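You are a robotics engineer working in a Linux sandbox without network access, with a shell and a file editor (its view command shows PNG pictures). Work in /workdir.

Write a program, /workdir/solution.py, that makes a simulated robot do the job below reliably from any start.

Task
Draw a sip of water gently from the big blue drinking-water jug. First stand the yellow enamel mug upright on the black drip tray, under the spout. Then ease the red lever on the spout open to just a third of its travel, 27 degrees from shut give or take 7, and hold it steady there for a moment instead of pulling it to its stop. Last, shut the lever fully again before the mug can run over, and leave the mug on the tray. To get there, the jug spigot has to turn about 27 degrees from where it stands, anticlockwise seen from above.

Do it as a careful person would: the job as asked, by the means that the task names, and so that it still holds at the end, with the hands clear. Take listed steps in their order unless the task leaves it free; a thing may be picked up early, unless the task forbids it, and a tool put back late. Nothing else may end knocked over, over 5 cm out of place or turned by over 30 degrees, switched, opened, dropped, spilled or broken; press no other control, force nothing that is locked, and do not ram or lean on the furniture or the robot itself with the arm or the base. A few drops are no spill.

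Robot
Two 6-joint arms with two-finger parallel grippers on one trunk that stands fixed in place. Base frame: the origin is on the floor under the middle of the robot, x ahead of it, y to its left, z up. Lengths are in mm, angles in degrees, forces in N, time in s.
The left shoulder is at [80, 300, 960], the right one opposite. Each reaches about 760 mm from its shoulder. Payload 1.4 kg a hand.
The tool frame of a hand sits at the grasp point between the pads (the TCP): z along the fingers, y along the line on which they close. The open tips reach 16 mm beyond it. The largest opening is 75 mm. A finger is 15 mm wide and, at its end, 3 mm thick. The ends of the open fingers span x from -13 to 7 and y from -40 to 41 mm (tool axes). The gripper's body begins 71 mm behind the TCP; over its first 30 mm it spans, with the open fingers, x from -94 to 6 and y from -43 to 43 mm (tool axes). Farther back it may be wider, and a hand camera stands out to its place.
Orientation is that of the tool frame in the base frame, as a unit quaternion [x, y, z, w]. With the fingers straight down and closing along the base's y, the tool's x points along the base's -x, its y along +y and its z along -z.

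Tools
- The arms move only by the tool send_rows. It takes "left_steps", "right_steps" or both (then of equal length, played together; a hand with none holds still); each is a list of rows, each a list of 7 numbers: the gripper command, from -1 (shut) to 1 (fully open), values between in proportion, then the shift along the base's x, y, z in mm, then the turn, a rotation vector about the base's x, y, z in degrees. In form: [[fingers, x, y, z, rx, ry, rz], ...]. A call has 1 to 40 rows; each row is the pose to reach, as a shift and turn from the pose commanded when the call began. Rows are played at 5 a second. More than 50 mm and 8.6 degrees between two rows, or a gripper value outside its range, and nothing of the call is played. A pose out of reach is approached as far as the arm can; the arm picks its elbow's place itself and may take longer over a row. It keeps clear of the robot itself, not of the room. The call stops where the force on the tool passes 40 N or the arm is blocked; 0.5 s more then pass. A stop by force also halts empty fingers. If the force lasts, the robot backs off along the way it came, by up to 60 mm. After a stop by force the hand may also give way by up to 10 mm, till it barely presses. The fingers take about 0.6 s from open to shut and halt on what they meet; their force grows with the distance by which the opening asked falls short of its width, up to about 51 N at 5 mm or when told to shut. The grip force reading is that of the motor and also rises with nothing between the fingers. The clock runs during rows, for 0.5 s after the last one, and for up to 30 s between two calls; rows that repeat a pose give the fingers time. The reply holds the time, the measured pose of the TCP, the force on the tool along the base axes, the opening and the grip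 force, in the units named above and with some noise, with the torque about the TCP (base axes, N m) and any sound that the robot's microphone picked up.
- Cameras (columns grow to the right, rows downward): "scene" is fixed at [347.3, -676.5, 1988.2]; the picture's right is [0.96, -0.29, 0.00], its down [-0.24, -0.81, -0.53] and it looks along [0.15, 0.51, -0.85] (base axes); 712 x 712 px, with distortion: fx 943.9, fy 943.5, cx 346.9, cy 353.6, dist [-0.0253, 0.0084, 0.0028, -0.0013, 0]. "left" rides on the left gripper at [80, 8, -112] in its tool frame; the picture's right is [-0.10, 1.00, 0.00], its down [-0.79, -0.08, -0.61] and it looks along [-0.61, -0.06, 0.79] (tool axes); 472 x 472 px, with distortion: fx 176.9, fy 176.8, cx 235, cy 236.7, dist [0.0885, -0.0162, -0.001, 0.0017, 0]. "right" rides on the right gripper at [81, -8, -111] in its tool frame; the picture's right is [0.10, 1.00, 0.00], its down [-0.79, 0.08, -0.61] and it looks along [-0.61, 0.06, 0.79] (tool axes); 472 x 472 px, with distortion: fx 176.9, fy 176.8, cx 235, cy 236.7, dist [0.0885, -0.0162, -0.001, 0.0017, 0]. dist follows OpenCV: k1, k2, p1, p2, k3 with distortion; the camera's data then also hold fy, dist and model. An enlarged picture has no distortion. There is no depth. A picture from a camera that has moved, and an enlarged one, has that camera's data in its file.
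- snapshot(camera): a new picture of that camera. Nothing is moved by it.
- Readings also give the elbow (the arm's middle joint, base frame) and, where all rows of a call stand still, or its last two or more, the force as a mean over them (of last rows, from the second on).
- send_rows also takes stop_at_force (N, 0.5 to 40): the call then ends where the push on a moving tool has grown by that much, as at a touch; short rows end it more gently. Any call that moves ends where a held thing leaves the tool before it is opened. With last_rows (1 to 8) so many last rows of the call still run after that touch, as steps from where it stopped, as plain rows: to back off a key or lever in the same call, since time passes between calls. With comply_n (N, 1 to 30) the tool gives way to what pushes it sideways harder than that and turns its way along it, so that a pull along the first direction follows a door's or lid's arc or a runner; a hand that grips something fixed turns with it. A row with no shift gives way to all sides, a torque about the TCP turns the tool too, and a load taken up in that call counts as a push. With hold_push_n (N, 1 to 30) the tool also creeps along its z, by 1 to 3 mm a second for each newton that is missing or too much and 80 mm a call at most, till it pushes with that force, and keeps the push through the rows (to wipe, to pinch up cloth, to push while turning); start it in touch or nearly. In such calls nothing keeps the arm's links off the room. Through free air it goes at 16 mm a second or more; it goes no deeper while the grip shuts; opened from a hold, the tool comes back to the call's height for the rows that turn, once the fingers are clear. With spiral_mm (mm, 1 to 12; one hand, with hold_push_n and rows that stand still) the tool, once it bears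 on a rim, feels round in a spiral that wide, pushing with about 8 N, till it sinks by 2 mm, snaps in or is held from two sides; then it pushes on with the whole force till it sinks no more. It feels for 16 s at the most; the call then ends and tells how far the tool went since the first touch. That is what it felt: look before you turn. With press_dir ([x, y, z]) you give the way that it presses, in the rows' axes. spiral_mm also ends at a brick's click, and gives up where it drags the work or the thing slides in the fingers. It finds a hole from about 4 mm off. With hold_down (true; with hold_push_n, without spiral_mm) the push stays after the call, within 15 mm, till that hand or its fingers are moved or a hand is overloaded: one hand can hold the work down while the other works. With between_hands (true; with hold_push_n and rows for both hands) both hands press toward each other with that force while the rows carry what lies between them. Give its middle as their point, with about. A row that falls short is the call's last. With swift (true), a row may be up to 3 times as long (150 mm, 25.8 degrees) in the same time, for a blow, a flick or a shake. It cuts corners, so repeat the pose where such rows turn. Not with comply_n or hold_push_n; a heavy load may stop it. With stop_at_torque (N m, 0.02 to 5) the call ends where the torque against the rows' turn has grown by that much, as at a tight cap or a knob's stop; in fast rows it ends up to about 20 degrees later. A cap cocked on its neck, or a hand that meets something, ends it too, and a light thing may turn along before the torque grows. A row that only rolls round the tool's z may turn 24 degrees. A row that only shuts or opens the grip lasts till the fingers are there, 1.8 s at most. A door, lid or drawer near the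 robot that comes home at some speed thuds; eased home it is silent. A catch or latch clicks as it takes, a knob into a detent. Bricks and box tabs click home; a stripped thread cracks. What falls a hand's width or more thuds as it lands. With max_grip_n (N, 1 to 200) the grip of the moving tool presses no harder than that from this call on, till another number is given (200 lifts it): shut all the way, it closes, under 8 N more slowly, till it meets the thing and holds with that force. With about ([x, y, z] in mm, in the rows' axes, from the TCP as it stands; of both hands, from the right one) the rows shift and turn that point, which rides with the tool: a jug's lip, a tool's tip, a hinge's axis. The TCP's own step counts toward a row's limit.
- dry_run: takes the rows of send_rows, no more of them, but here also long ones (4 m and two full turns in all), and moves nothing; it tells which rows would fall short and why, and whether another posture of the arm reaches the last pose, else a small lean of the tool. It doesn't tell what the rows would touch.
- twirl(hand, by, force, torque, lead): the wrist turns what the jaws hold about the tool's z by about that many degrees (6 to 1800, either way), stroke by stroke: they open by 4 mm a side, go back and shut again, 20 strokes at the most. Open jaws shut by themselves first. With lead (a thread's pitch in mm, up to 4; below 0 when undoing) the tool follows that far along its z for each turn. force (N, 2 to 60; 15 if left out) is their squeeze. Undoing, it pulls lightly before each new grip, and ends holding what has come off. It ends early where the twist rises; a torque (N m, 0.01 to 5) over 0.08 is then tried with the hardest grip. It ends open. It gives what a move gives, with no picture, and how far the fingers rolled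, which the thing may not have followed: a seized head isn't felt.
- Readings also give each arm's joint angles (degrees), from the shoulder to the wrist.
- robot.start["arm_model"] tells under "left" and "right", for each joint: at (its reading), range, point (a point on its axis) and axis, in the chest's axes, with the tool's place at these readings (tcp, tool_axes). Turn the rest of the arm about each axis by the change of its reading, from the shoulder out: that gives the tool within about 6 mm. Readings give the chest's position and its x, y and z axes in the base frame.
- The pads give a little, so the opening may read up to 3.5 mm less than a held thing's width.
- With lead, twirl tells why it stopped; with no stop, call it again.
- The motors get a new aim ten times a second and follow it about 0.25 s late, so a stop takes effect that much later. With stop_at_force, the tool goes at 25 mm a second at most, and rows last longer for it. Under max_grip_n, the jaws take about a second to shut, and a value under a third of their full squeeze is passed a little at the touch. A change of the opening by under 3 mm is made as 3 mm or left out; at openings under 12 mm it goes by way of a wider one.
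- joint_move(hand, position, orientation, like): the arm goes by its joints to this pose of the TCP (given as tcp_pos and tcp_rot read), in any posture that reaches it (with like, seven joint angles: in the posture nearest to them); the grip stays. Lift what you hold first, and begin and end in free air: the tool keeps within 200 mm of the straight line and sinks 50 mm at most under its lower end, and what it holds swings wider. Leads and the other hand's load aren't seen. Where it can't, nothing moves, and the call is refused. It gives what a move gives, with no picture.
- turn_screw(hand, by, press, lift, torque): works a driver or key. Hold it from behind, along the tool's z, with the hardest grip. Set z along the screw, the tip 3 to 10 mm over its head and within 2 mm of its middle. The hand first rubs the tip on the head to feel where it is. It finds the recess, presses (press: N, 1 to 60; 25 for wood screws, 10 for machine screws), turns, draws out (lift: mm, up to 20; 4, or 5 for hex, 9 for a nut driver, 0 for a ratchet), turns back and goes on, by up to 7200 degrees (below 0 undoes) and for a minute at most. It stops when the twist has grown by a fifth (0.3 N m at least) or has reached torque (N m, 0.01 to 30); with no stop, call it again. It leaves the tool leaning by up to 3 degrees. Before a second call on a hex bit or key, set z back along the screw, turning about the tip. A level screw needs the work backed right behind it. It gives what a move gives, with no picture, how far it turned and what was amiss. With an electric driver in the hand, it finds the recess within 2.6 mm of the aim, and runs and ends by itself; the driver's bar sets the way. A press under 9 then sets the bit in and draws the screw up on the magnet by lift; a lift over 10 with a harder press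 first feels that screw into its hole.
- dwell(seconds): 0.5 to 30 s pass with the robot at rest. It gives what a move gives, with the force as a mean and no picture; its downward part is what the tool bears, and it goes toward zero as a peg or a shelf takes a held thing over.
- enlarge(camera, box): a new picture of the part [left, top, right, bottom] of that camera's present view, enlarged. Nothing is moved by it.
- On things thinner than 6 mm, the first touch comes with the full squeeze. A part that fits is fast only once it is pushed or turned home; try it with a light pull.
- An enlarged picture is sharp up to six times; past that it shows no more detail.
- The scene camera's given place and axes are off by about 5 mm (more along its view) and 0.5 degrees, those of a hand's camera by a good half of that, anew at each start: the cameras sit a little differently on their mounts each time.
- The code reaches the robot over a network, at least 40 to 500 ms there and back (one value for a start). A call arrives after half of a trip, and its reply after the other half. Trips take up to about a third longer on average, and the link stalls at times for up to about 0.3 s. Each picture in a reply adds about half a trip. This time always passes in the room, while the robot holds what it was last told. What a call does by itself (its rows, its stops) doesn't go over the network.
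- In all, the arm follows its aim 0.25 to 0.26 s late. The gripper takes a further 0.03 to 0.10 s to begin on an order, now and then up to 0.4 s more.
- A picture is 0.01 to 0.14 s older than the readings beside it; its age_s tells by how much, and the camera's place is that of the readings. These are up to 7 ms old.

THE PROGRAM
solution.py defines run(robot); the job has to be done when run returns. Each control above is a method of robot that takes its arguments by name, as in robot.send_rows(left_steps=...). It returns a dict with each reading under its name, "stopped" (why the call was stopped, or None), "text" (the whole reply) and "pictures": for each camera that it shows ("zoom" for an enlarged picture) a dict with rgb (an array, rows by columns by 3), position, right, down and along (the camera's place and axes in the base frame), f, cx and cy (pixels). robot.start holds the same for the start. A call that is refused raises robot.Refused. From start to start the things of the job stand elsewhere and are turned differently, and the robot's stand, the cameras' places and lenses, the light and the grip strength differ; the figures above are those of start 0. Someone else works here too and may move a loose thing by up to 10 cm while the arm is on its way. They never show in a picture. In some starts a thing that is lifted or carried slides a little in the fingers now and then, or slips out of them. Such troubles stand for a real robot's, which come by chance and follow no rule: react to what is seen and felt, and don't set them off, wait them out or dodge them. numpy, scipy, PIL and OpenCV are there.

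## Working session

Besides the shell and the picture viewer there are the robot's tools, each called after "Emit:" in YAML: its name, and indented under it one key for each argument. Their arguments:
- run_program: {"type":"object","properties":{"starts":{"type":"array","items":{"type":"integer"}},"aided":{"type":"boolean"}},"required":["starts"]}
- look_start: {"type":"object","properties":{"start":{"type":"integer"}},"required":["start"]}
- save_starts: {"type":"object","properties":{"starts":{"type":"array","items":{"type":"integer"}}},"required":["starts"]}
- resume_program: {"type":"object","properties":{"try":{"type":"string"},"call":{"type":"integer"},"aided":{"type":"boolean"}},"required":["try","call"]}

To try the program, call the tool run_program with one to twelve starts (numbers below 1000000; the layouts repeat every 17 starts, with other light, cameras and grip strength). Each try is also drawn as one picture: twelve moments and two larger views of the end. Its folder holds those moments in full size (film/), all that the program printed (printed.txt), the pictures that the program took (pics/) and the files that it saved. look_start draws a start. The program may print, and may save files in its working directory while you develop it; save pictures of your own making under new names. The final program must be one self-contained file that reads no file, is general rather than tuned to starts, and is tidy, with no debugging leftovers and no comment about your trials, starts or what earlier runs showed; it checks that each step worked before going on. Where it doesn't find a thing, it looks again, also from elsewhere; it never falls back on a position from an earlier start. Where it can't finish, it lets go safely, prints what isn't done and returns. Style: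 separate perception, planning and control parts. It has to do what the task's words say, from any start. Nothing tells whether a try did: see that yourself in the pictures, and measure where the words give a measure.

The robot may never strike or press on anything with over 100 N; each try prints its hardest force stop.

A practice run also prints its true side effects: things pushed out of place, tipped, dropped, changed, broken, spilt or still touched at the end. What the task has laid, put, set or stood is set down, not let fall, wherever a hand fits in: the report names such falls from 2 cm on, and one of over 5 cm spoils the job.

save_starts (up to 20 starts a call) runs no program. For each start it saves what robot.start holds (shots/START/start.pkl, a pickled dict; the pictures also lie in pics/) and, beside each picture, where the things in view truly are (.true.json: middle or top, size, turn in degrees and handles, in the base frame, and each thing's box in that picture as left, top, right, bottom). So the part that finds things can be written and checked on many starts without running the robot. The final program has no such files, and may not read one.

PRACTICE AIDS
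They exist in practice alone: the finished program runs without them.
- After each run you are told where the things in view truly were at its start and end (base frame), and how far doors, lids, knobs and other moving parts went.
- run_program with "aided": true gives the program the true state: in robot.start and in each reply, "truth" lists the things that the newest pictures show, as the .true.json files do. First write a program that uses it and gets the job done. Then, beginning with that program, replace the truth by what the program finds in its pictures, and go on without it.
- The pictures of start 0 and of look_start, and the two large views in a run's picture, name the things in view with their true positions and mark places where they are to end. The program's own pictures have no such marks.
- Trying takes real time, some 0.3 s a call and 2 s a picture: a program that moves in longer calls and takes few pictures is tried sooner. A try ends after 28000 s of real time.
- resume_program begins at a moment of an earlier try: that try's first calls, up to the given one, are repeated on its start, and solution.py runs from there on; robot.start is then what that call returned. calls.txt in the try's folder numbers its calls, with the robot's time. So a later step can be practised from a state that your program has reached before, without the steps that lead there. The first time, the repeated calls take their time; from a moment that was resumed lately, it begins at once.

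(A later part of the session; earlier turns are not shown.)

View /workdir/dev/sheet0.png

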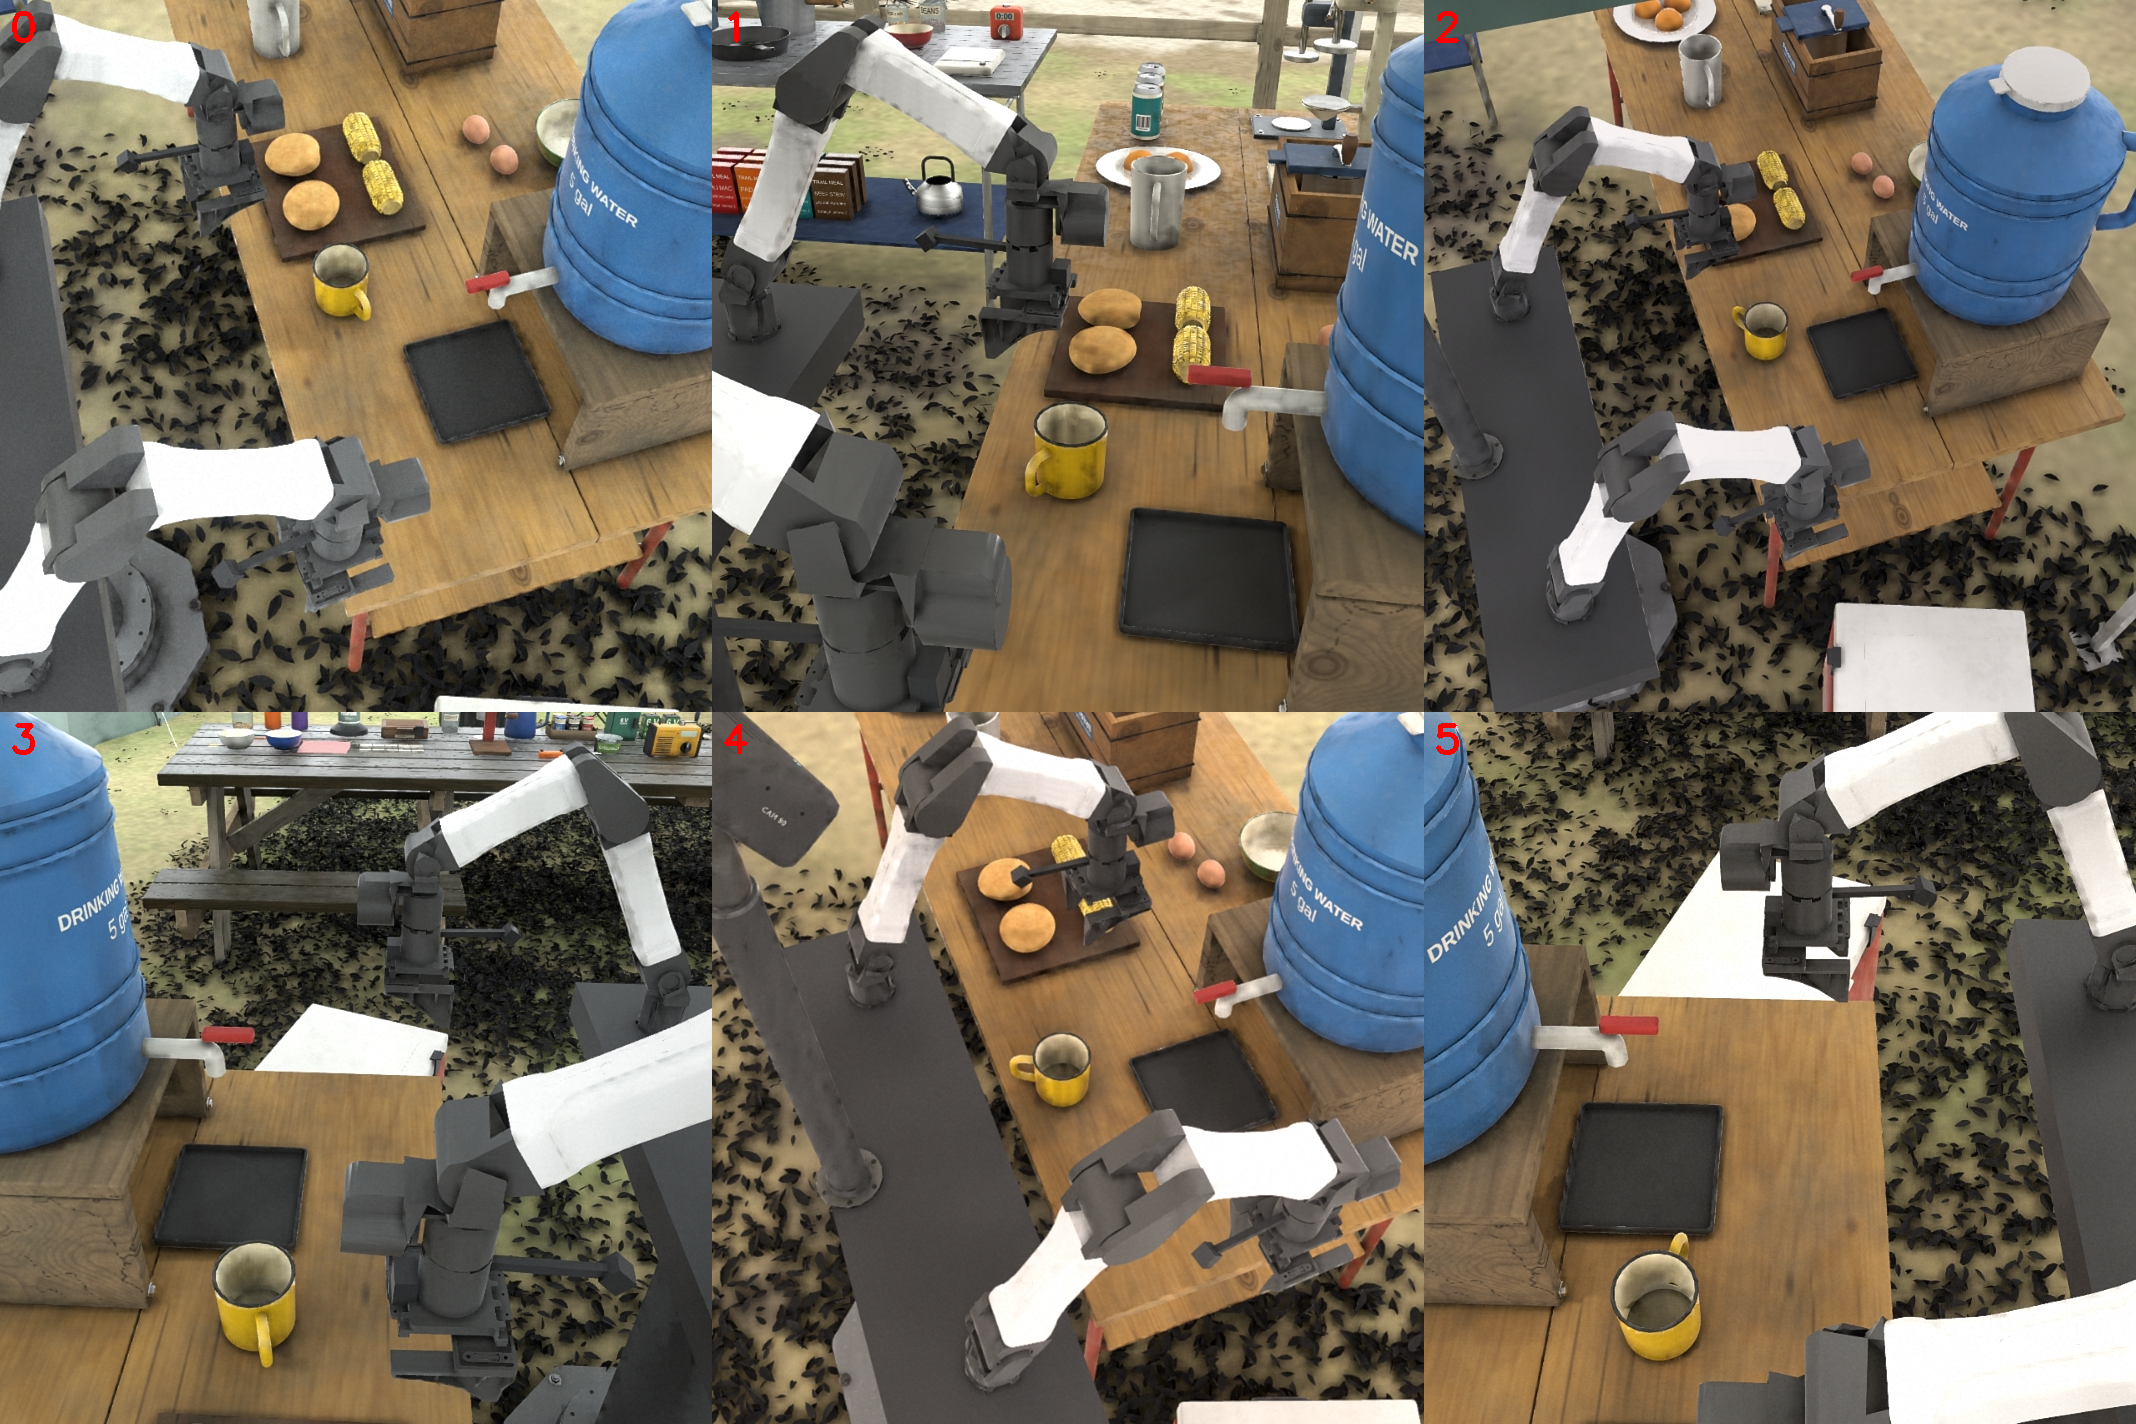

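View /workdir/dev/sheet1.png

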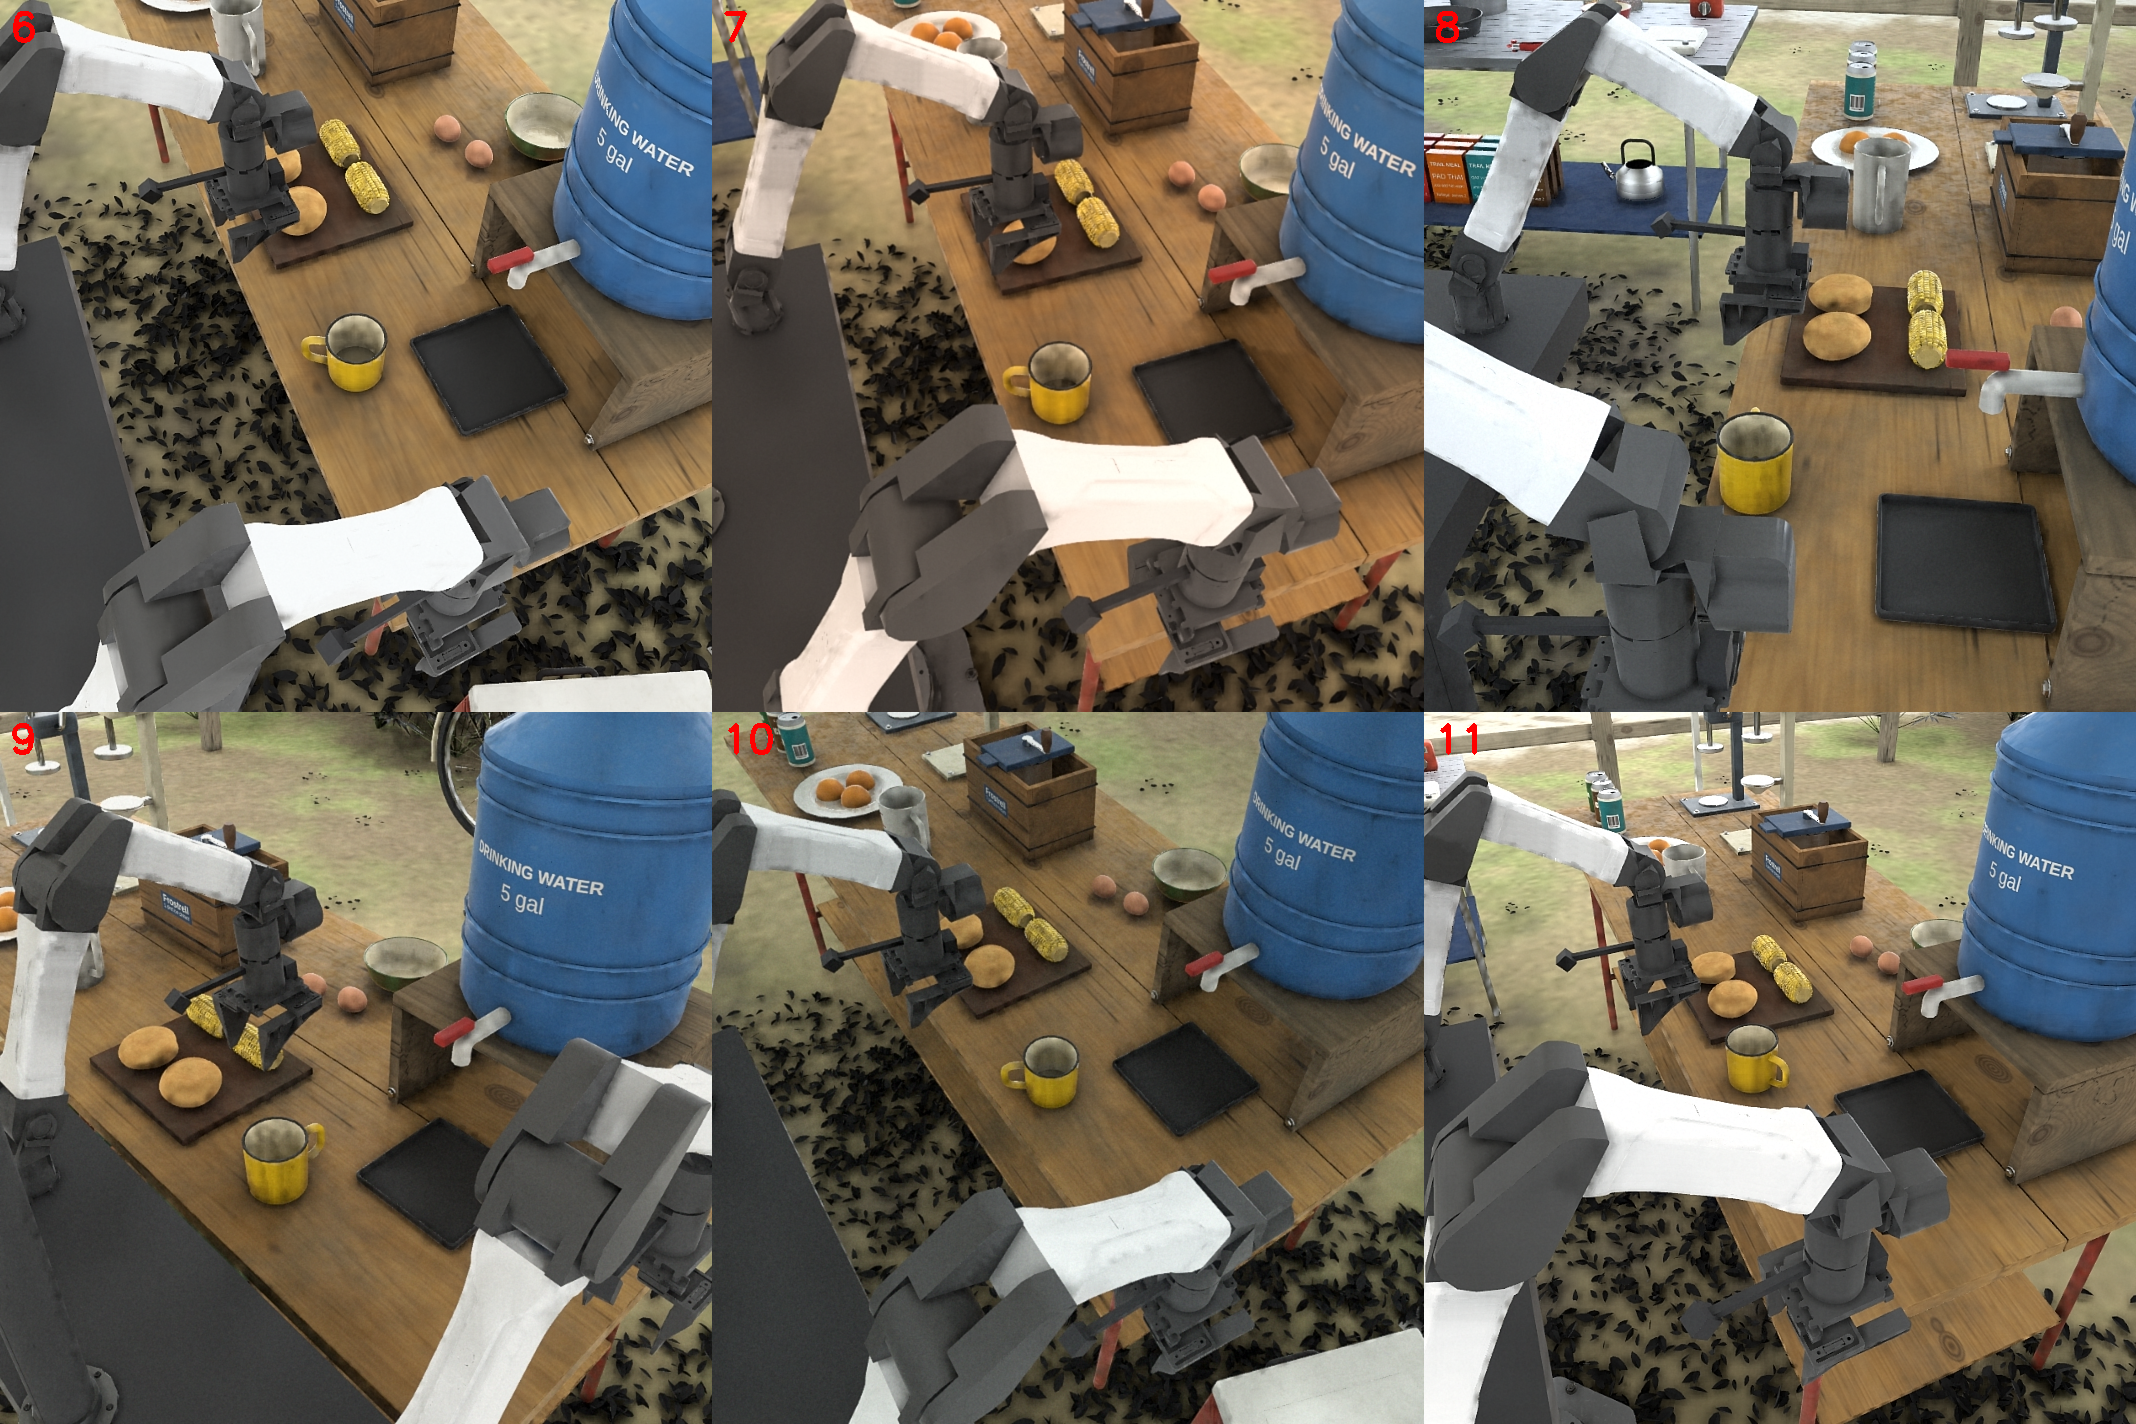

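View /workdir/dev/sheet2.png

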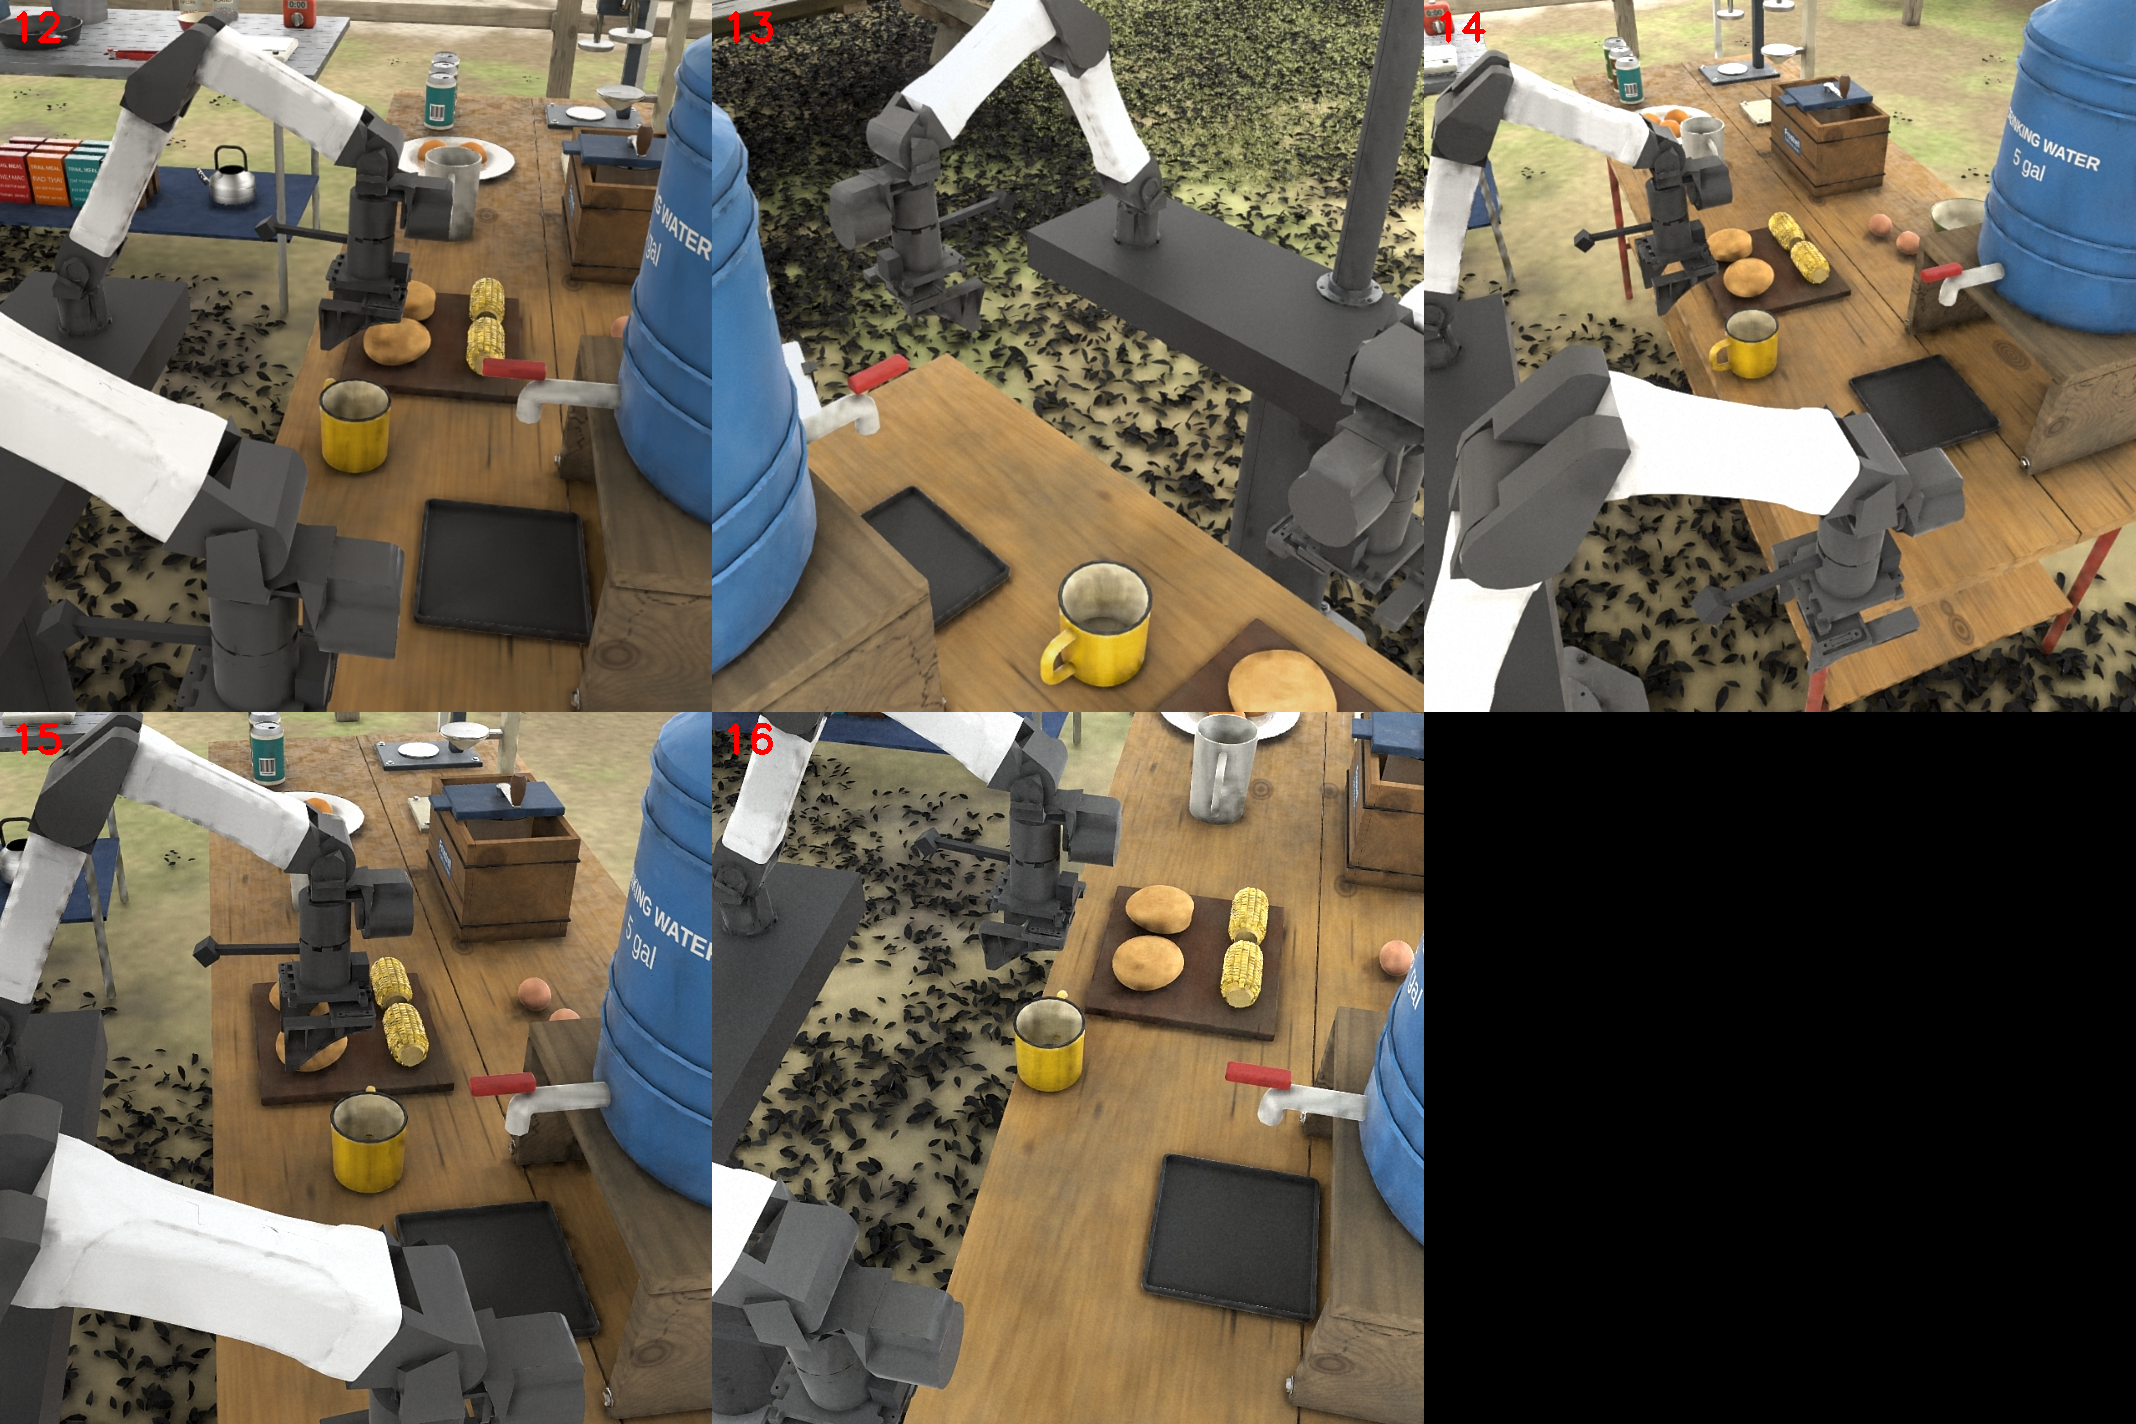

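```bash
cd /workdir; cat > solution.py <<'EOF'
import numpy as np, pickle
from scipy.spatial.transform import Rotation as Rot
def tool(az, tilt):
    R0=np.diag([-1.,1,-1])
    return Rot.from_euler('z',az,degrees=True).as_matrix()@Rot.from_euler('y',-tilt,degrees=True).as_matrix()@R0
def show(r):
    print(r['text']); print({k:{a:(b.shape if a=='rgb' else b) for a,b in p.items()} for k,p in r.get('pictures',{}).items()}); print([k for k in r])
def run(robot):
    s=robot.start
    print([m for m in dir(robot) if not m.startswith('_')])
    print(s.get('truth'))
    r=robot.enlarge(camera='scene',box=[460,340,580,460]); show(r)
    r=robot.enlarge(camera='scene',box=[290,380,420,510]); 
    r=robot.enlarge(camera='scene',box=[220,150,440,370]); 
    p0=np.array(s['right_tcp_pos']); R0=Rot.from_quat(s['right_tcp_rot']).as_matrix()
    p1=np.array([570,-10,1048.]); R1=tool(0,80)
    rv=Rot.from_matrix(R1@R0.T).as_rotvec(degrees=True)
    rows=[[0,0,0,30*k,0,0,0] for k in range(1,6)]
    n=20
    rows+=[[0,*(np.array([0,0,150.])+(p1-p0-[0,0,150])*k/n),*(rv*k/n)] for k in range(1,n+1)]
    rows=[[float(v) for v in r] for r in rows]
    r=robot.dry_run(right_steps=rows); show(r)
    r=robot.send_rows(right_steps=rows); show(r)
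    r=robot.dwell(seconds=1); show(r)
    r=robot.snapshot(camera='right'); show(r)
    r=robot.enlarge(camera='right',box=[156,140,316,300]); show(r)
    r=robot.enlarge(camera='scene',box=[250,250,600,600]);
    r=robot.send_rows(right_steps=[[-1,0,0,0,0,0,0]]); show(r)
    r=robot.enlarge(camera='scene',box=[330,280,550,500]);
EOF
```

```text
(no output)
```

Emit:
run_program:
  starts: [1]
  aided: true

```text
start 1: the program ran to its end; ended at 5 s after 11 calls; force stops 0; side effects: none; picture: runs/002_start1/film.png
truly, at the start (base frame, mm): enamel mug middle [507.0, 108.0, 840.0], turned -121.0 degrees; drip tray top [675.0, -10.0, 804.0], turned -90.0 degrees; jug spigot middle [662.0, -10.0, 1048.0], turned to 0.0 degrees (shut 0.0, open 80.0); burger bun middle [529.0, 355.0, 835.0]; burger bun middle [530.0, 470.0, 835.0]; bread board middle [580.0, 410.0, 807.0], turned -90.0 degrees; corn cob middle [650.0, 355.0, 838.0], turned -90.0 degrees; corn cob middle [650.0, 470.0, 838.0], turned -90.0 degrees; drip tray middle [675.0, -10.0, 806.0], turned -90.0 degrees
truly, at the end (base frame, mm): enamel mug middle [507.0, 108.0, 840.0], turned -121.0 degrees; drip tray top [675.0, -10.0, 804.0], turned -90.0 degrees; jug spigot middle [662.0, -10.0, 1048.0], turned to 0.0 degrees (shut 0.0, open 80.0); burger bun middle [529.0, 355.0, 835.0]; burger bun middle [530.0, 470.0, 835.0]; bread board middle [580.0, 410.0, 807.0], turned -90.0 degrees; corn cob middle [650.0, 355.0, 838.0], turned -90.0 degrees; corn cob middle [650.0, 470.0, 838.0], turned -90.0 degrees; drip tray middle [675.0, -10.0, 806.0], turned -90.0 degrees
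truly, parts that move: jug spigot turns from 0 (shut) to 80 (open) degrees: 0 at the start, 0 to 0 on the way, 0 at the end
]]
{}
['stopped', 'text', 'clock', 'left_tcp_pos', 'left_tcp_rot', 'left_ft_force', 'left_mean force', 'left_ft_torque', 'left_width', 'left_finger_force', 'left_joint angles', 'left_elbow', 'right_tcp_pos', 'right_tcp_rot', 'right_ft_force', 'right_mean force', 'right_ft_torque', 'right_width', 'right_finger_force', 'right_joint angles', 'right_elbow', 'chest position', 'chest axes', 'truth', 'pictures']
taken
{'right': {'position': array([ 316.1, -306.6, 1118.9]), 'right': array([-0.1074,  0.9942,  0.0072]), 'down': array([0.791 , 0.081 , 0.6065]), 'along': array([ 0.6024,  0.0708, -0.7951]), 'f': 176.9, 'cx': 235.0, 'cy': 236.7, 'fy': 176.8, 'dist': array([ 0.0885, -0.0162, -0.001 ,  0.0017,  0.    ]), 'model': 'radial', 'age_s': 0.036, 'rgb': (472, 472, 3)}}
['stopped', 'text', 'taken', 'truth', 'pictures']
3.00 times; it has an f, cx and cy of its own
{'zoom': {'position': array([ 316.1, -306.6, 1118.9]), 'right': array([-0.1074,  0.9942,  0.0072]), 'down': array([0.791 , 0.081 , 0.6065]), 'along': array([ 0.6024,  0.0708, -0.7951]), 'f': 531.2, 'cx': 233.6, 'cy': 283.3, 'age_s': 0.046, 'rgb': (472, 472, 3)}}
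['stopped', 'text', '3.00 times; it has an f, cx and cy of its own', 'truth', 'pictures']
clock: 4.9
left_tcp_pos: [397.6, 299.2, 884.7]
left_tcp_rot: [0.005, 1.0, 0.003, 0.002]
left_ft_force: [0.1, -0.8, 0.7]
left_mean force: [0.08, -0.03, -0.11]
left_ft_torque: [0.0, 0.01, -0.02]
left_width: 74.9
left_finger_force: 0.1
left_joint angles: [0.3, 26.8, 0.0, 93.3, 59.8, 90.3, -0.3]
left_elbow: [199.0, 299.1, 1196.2]
right_tcp_pos: [395.3, -297.6, 1007.0]
right_tcp_rot: [-0.004, 1.0, 0.004, -0.003]
right_ft_force: [1.6, 0.4, 0.1]
right_mean force: [1.79, 0.34, 0.47]
right_ft_torque: [-0.01, 0.01, -0.03]
right_width: 0.0
right_finger_force: 46.1
right_joint angles: [0.2, 25.4, 0.0, 67.3, 87.7, 89.6, -0.2]
right_elbow: [193.0, -299.0, 1199.0]
right joints allow a turn about the tool's z of: [120.0, -120.0]
chest position: [0.1, 0.2, 960.0]
chest axes: [[1.0, 0.0, 0.0], [0.0, 1.0, 0.0], [0.0, 0.0, 1.0]]
{}
['stopped', 'text', 'clock', 'left_tcp_pos', 'left_tcp_rot', 'left_ft_force', 'left_mean force', 'left_ft_torque', 'left_width', 'left_finger_force', 'left_joint angles', 'left_elbow', 'right_tcp_pos', 'right_tcp_rot', 'right_ft_force', 'right_mean force', 'right_ft_torque', 'right_width', 'right_finger_force', 'right_joint angles', 'right_elbow', "right joints allow a turn about the tool's z of", 'chest position', 'chest axes', 'truth', 'pictures']
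```

```bash
cd /workdir; ls runs/002_start1 runs/002_start1/pics; cat runs/002_start1/calls.txt | cut -c1-200; cut -c1-400 runs/002_start1/printed.txt | head -60
```

```text
runs/002_start1:
calls.txt
film
film.png
pics
printed.txt
solution.py

runs/002_start1/pics:
000_left.json
000_left.png
000_right.json
000_right.png
000_scene.json
000_scene.png
001_zoom.json
001_zoom.png
002_zoom.json
002_zoom.png
003_zoom.json
003_zoom.png
007_right.json
007_right.png
008_zoom.json
008_zoom.png
009_zoom.json
009_zoom.png
011_zoom.json
011_zoom.png
1 0.1 s enlarge
2 0.2 s enlarge
3 0.3 s enlarge
4 0.4 s dry_run
5 2.0 s send_rows
6 3.6 s dwell
7 3.6 s snapshot
8 3.8 s enlarge
9 3.9 s enlarge
10 4.9 s send_rows
11 5.0 s enlarge
['Refused', 'start']
[{'name': 'enamel mug', 'centre': [507.0, 108.0, 840.0], 'size': [119.0, 80.0, 80.0], 'yaw': -121.0, 'tilt': 0, 'foot_top_z': [800.0, 880.0], 'handles': [[480.0, 63.0, 846.0]]}, {'name': 'drip tray', 'top': [675.0, -10.0, 804.0], 'size': [150.0, 150.0], 'yaw': -90.0}, {'name': 'jug spigot', 'centre': [662.0, -10.0, 1048.0], 'handles': [[650.0, -10.0, 1048.0]], 'moves': 'turns', 'axis': [0.0, 0.0, 
5.90 times; it has an f, cx and cy of its own
{'zoom': {'position': array([ 609.5, -670.7, 1482.6]), 'right': array([0.9908, 0.1353, 0.    ]), 'down': array([ 0.074 , -0.5419, -0.8372]), 'along': array([-0.1132,  0.8295, -0.547 ]), 'f': 5245.4, 'cx': -668.2, 'cy': 82.3, 'age_s': 0.05, 'rgb': (712, 712, 3)}}
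['stopped', 'text', '5.90 times; it has an f, cx and cy of its own', 'truth', 'pictures']
right hand would fall short: row 5, 6 (row 5: joint 4 at its end (1 is at the shoulder); short by 25.0 mm and 0.0 degrees; another posture of the arm reaches the last pose)
{}
['stopped', 'text', 'right hand would fall short', 'truth', 'pictures']
clock: 2.0
left_tcp_pos: [397.6, 299.2, 884.7]
left_tcp_rot: [0.005, 1.0, 0.003, 0.002]
left_ft_force: [-0.8, 0.1, -0.2]
left_ft_torque: [-0.01, -0.01, -0.02]
left_width: 74.9
left_finger_force: 0.1
left_joint angles: [0.3, 26.8, 0.0, 93.3, 59.8, 90.3, -0.3]
left_elbow: [199.0, 299.1, 1196.2]
right_tcp_pos: [395.1, -297.4, 1007.0]
right_tcp_rot: [-0.004, 1.0, 0.004, -0.004]
right_ft_force: [-2.7, -0.3, -2.1]
right_ft_torque: [0.01, -0.04, -0.01]
right_width: 38.0
right_finger_force: 0.0
right_joint angles: [0.3, 25.4, 0.0, 67.3, 87.7, 89.6, -0.2]
right_elbow: [192.9, -299.2, 1198.0]
right hand out of reach, approached as far as the arm can: row 5 (row 5: joint 4 at its end (1 is at the shoulder); short by 26.0 mm and 0.0 degrees)
right joints allow a turn about the tool's z of: [120.0, -120.0]
chest position: [0.1, 0.2, 960.0]
chest axes: [[1.0, 0.0, 0.0], [0.0, 1.0, 0.0], [0.0, 0.0, 1.0]]
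{}
['stopped', 'text', 'clock', 'left_tcp_pos', 'left_tcp_rot', 'left_ft_force', 'left_ft_torque', 'left_width', 'left_finger_force', 'left_joint angles', 'left_elbow', 'right_tcp_pos', 'right_tcp_rot', 'right_ft_force', 'right_ft_torque', 'right_width', 'right_finger_force', 'right_joint angles', 'right_elbow', 'right hand out of reach, approached as far as the arm can', "right joints allow a turn a
clock: 3.6
left_tcp_pos: [397.6, 299.2, 884.7]
left_tcp_rot: [0.005, 1.0, 0.003, 0.002]
left_ft_force: [-0.5, -0.3, 0.2]
left_mean force: [-0.07, -0.27, 0.08]
left_ft_torque: [-0.01, 0.01, 0.02]
left_width: 74.9
left_finger_force: 0.1
left_joint angles: [0.3, 26.8, 0.0, 93.3, 59.8, 90.3, -0.3]
left_elbow: [199.0, 299.1, 1196.2]
right_tcp_pos: [395.1, -297.4, 1007.0]
right_tcp_rot: [-0.004, 1.0, 0.004, -0.004]
right_ft_force: [-3.2, -0.1, -2.3]
right_mean force: [-3.0, 0.23, -2.06]
right_ft_torque: [0.04, 0.01, -0.03]
right_width: 38.0
right_finger_force: 0.1
right_joint angles: [0.3, 25.4, 0.0, 67.2, 87.7, 89.6, -0.2]
right_elbow: [192.9, -299.2, 1198.0]
chest position: [0.1, 0.2, 960.0]
chest axes: [[1.0, 0.0, 0.0], [0.0, 1.0, 0.0], [0.0, 0.0, 1.0]]
{}
['stopped', 'text', 'clock', 'left_tcp_pos', 'left_tcp_rot', 'left_ft_force', 'left_mean force', 'left_ft_torque', 'left_width', 'left_finger_force', 'left_joint angles', 'left_elbow', 'right_tcp_pos', 'right_tcp_rot', 'right_ft_force', 'right_mean force', 'right_ft_torque', 'right_width', 'right_finger_force', 'right_joint angles', 'right_elbow', 'chest position', 'chest axes', 'truth', 'pictures
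taken
{'right': {'position': array([ 316.1, -306.6, 1118.9]), 'right': array([-0.1074,  0.9942,  0.0072]), 'down': array([0.791 , 0.081 , 0.6065]), 'along': array([ 0.6024,  0.0708, -0.7951]), 'f': 176.9, 'cx': 235.0, 'cy': 236.7, 'fy': 176.8, 'dist': array([ 0.0885, -0.0162, -0.001 ,  0.0017,  0.    ]), 'model': 'radial', 'age_s': 0.036, 'rgb': (472, 472, 3)}}
['stopped', 'text', 'taken', 'truth', 'pictures']
3.00 times; it has an f, cx and cy of its own
{'zoom': {'position': array([ 316.1, -306.6, 1118.9]), 'right': array([-0.1074,  0.9942,  0.0072]), 'down': array([0.791 , 0.081 , 0.6065]), 'along': array([ 0.6024,  0.0708, -0.7951]), 'f': 531.2, 'cx': 233.6, 'cy': 283.3, 'age_s': 0.046, 'rgb': (472, 472, 3)}}
['stopped', 'text', '3.00 times; it has an f, cx and cy of its own', 'truth', 'pictures']
```

```bash
cd /workdir; cat > dev/tile.py <<'EOF'
import sys, cv2, numpy as np
def tile(paths,out,cols=3,size=600,label=True):
    ims=[]
    for p in paths:
        im=cv2.imread(p) if isinstance(p,str) else p
        im=cv2.resize(im,(size,int(size*im.shape[0]/im.shape[1])),interpolation=cv2.INTER_AREA if im.shape[1]>size else cv2.INTER_CUBIC)
        if label and isinstance(p,str): cv2.putText(im,p.split('/')[-1],(5,18),0,0.55,(0,255,255),2)
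        ims.append(im)
    h=max(i.shape[0] for i in ims)
    ims=[np.pad(i,((0,h-i.shape[0]),(0,0),(0,0))) for i in ims]
    while len(ims)%cols: ims.append(np.zeros_like(ims[0]))
    cv2.imwrite(out,np.vstack([np.hstack(ims[k:k+cols]) for k in range(0,len(ims),cols)]))
if __name__=='__main__':
    tile(sys.argv[4:],sys.argv[1],int(sys.argv[2]),int(sys.argv[3]))
EOF
P=runs/002_start1/pics; python3 dev/tile.py dev/t.png 2 640 $P/001_zoom.png $P/002_zoom.png $P/003_zoom.png $P/008_zoom.png
```

```text
(no output)
```

View /workdir/dev/t.png

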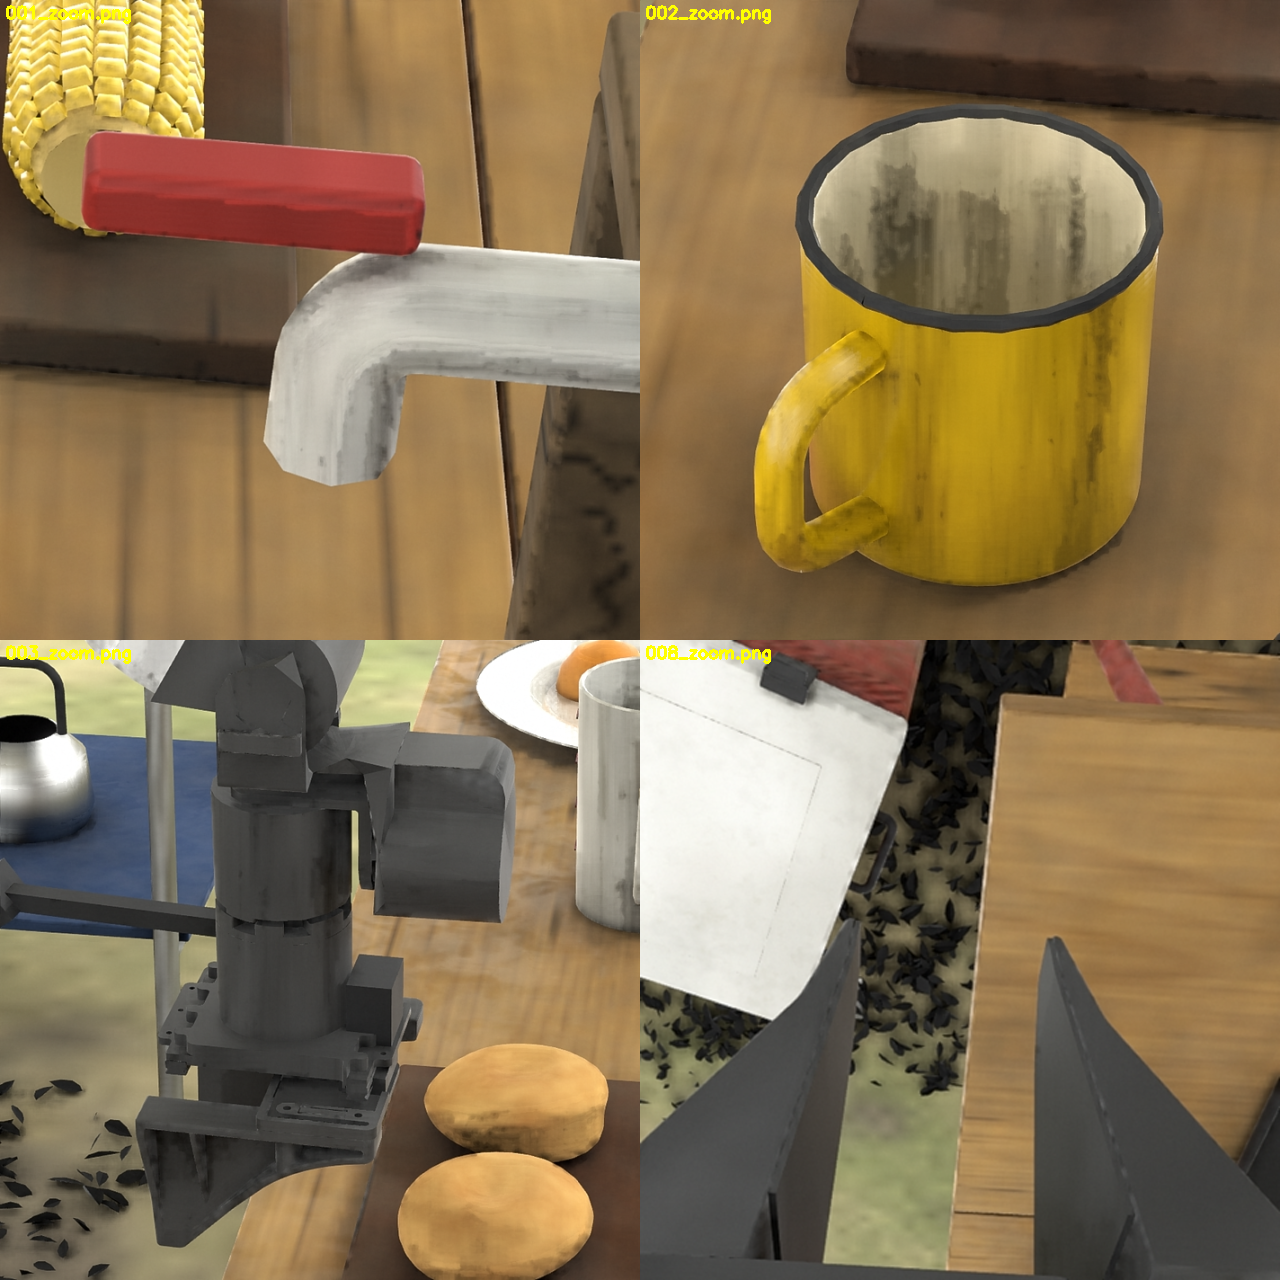

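```bash
cd /workdir; cat > dev/lib.py <<'EOF'
import numpy as np, cv2, json, pickle
from scipy.spatial.transform import Rotation as Rot
np.set_printoptions(precision=1,suppress=True,linewidth=160)
def load(path):
    d=json.load(open(path+'.json'))
    for k in ('position','right','down','along','dist'):
        if k in d: d[k]=np.array(d[k],float)
    d['rgb']=cv2.imread(path+'.png')[:,:,::-1].copy()
    return d
class Cam:
    def __init__(s,p):
        s.c=np.array(p['position'],float); s.R=np.array([p['right'],p['down'],p['along']],float)
        s.K=np.array([[p['f'],0,p['cx']],[0,p.get('fy',p['f']),p['cy']],[0,0,1.]]); s.d=np.array(p.get('dist',np.zeros(5)),float)
    def proj(s,P):
        Q=(np.atleast_2d(P)-s.c)@s.R.T
        return cv2.projectPoints(Q.astype(float),np.zeros(3),np.zeros(3),s.K,s.d)[0][:,0]
    def rays(s,uv):
        n=cv2.undistortPoints(np.atleast_2d(uv).astype(float)[:,None],s.K,s.d)[:,0]
        return np.c_[n,np.ones(len(n))]@s.R
    def plane(s,uv,axis,val):
        r=s.rays(uv); t=(val-s.c[axis])/r[:,axis]; return s.c+r*t[:,None]
EOF
python3 - <<'EOF'
import sys; sys.path.insert(0,'dev')
from lib import *
P='runs/002_start1/pics/'
k=712/640
c=Cam(load(P+'001_zoom'))
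print('lever true corners', c.proj([[640,-16,1042],[690,-16,1042],[640,-4,1054],[685,-10,1042],[675,-10,1000]])/k)
print('lever near face',c.plane(np.array([[83,180],[83,227],[423,203],[420,253]])*k,1,-16))
print('lever far top',c.plane(np.array([[87,130],[422,156]])*k,1,-4))
print('spout',c.plane(np.array([[265,440],[400,440],[333,455],[640,260],[640,390]])*k,1,-10))
c=Cam(load(P+'002_zoom'))
print('rim',c.plane(np.array([[157,218],[523,218],[340,105],[340,333],[173,218],[507,218]])*k,2,880))
c=Cam(load(P+'003_zoom'))
pts=np.array([[158,606],[186,603],[137,480],[146,458],[270,537],[372,522],[160,390],[422,380],[215,200],[352,200],[375,275],[505,280],[515,110],[400,100],[215,60],[5,245],[402,320]])*k
for y in (300-40,300): print(y,(c.plane(pts,1,y)-[397.6,299.2,884.7])[:,[0,2]].tolist().__repr__()[:0],np.round((c.plane(pts,1,y)-[397.6,299.2,884.7])[:,[0,2]]).astype(int).tolist())
s=pickle.load(open('shots/0/start.pkl','rb')); c=Cam(s['pictures']['scene'])
print('stand foot',c.plane([[563,468]],2,800),c.plane([[480,283]],2,800))
for z in (940,960,980): print(z,c.plane([[582,404],[492,203]],2,z))
print('jug at pipe',c.plane([[553,277]],1,-60))
print('table',c.plane([[345,600],[290,420],[170,5]],2,800))
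for i in range(17):
    s=pickle.load(open(f'shots/{i}/start.pkl','rb')); print(i,s['left_tcp_pos'],s['right_tcp_pos'],s['chest position'], s['pictures']['left']['f'], s['pictures']['left']['rgb'].shape,np.round((s['pictures']['left']['position']-s['left_tcp_pos'])@Rot.from_quat(s['left_tcp_rot']).as_matrix()),np.round((s['pictures']['left']['along'])@Rot.from_quat(s['left_tcp_rot']).as_matrix(),2).tolist())
EOF
```

```text
lever true corners [[116.9 172.7]
 [423.6 195.9]
 [123.6  72.8]
 [391.3 173.2]
 [303.5 371.9]]
lever near face [[ 634.6  -16.  1040. ]
 [ 635.4  -16.  1030.5]
 [ 690.1  -16.  1040.5]
 [ 690.8  -16.  1030.5]]
lever far top [[ 635.    -4.  1042. ]
 [ 690.3   -4.  1041.8]]
spout [[ 670.1  -10.   984.8]
 [ 692.7  -10.   987.2]
 [ 681.8  -10.   982.8]
 [ 727.3  -10.  1028.4]
 [ 731.   -10.  1001.8]]
rim [[476.8  97.8 880. ]
 [558.2 108.9 880. ]
 [512.2 145.9 880. ]
 [522.5  63.  880. ]
 [480.3  98.3 880. ]
 [554.6 108.4 880. ]]
260  [[-9, -31], [3, -29], [-16, 33], [-11, 44], [42, 9], [86, 20], [-4, 78], [107, 91], [23, 166], [78, 170], [87, 137], [140, 139], [142, 211], [97, 213], [25, 225], [-65, 141], [99, 118]]
300  [[-19, -58], [-6, -56], [-25, 9], [-21, 21], [34, -16], [81, -5], [-13, 56], [103, 69], [15, 148], [72, 151], [82, 117], [137, 119], [139, 195], [92, 196], [17, 209], [-77, 121], [94, 97]]
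stand foot [[ 793.4 -229.9  800. ]] [[797.1  99.2 800. ]]
940 [[ 800.  -207.3  940. ]
 [ 813.   138.1  940. ]]
960 [[ 791.4 -216.3  960. ]
 [ 804.2  122.6  960. ]]
980 [[ 782.7 -225.2  980. ]
 [ 795.3  107.   980. ]]
jug at pipe [[ 808.5  -60.  1016.5]]
table [[ 452.  -320.   800. ]
 [ 451.4  -49.   800. ]
 [ 462.   900.2  800. ]]
0 [399.3, 300.9, 884.1] [398.7, -296.9, 884.0] [-0.1, 0.0, 960.1] 176.9 (472, 472, 3) [  80.    8. -111.] [-0.61, -0.06, 0.79]
1 [397.6, 299.3, 884.7] [395.7, -297.6, 884.1] [0.1, 0.2, 960.0] 176.9 (472, 472, 3) [  81.    8. -111.] [-0.61, -0.06, 0.79]
2 [397.8, 298.6, 885.5] [396.8, -299.1, 884.5] [-0.0, 0.2, 960.0] 176.9 (472, 472, 3) [  80.    8. -111.] [-0.61, -0.06, 0.79]
3 [396.3, 298.7, 886.0] [398.2, -297.7, 885.7] [0.1, -0.0, 959.8] 176.9 (472, 472, 3) [  80.    8. -111.] [-0.61, -0.06, 0.79]
4 [396.7, 299.5, 885.5] [398.1, -298.1, 884.4] [-0.0, -0.2, 959.9] 176.9 (472, 472, 3) [  80.    7. -111.] [-0.61, -0.06, 0.79]
5 [394.9, 302.3, 889.7] [398.6, -300.5, 884.4] [-0.2, 0.1, 959.8] 176.9 (472, 472, 3) [  81.    8. -111.] [-0.61, -0.06, 0.79]
6 [397.3, 300.0, 887.3] [398.4, -300.6, 885.7] [-0.1, 0.1, 960.1] 176.9 (472, 472, 3) [  80.    8. -111.] [-0.61, -0.06, 0.79]
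7 [397.8, 297.2, 886.8] [398.7, -300.1, 885.9] [0.1, -0.1, 960.1] 176.9 (472, 472, 3) [  80.    8. -111.] [-0.61, -0.06, 0.79]
8 [398.0, 301.5, 884.7] [395.8, -299.3, 884.1] [0.1, 0.0, 960.0] 176.9 (472, 472, 3) [  80.    9. -111.] [-0.61, -0.06, 0.79]
9 [393.8, 297.1, 893.8] [397.7, -302.5, 884.2] [0.1, 0.0, 960.2] 176.9 (472, 472, 3) [  80.    7. -111.] [-0.61, -0.06, 0.79]
10 [397.7, 299.4, 884.9] [397.0, -302.6, 884.2] [-0.1, -0.2, 960.1] 176.9 (472, 472, 3) [  80.    8. -111.] [-0.61, -0.06, 0.79]
11 [395.8, 297.7, 888.0] [396.8, -302.5, 884.3] [-0.1, -0.1, 959.8] 176.9 (472, 472, 3) [  80.    7. -111.] [-0.61, -0.06, 0.79]
12 [398.4, 300.7, 886.9] [397.9, -299.9, 885.5] [0.1, -0.2, 960.0] 176.9 (472, 472, 3) [  80.    7. -111.] [-0.61, -0.06, 0.79]
13 [396.9, 301.6, 885.8] [398.2, -300.9, 884.3] [-0.1, 0.0, 960.0] 176.9 (472, 472, 3) [  80.    9. -111.] [-0.61, -0.06, 0.79]
14 [396.7, 299.3, 885.4] [396.9, -302.5, 884.3] [-0.0, -0.1, 960.1] 176.9 (472, 472, 3) [  81.    8. -111.] [-0.61, -0.06, 0.79]
15 [397.4, 298.2, 884.6] [396.7, -297.9, 884.1] [0.1, 0.1, 960.1] 176.9 (472, 472, 3) [  80.    7. -111.] [-0.61, -0.06, 0.79]
16 [398.4, 300.9, 885.1] [396.5, -302.4, 884.2] [0.1, 0.0, 960.2] 176.9 (472, 472, 3) [  81.    7. -111.] [-0.61, -0.06, 0.79]
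```

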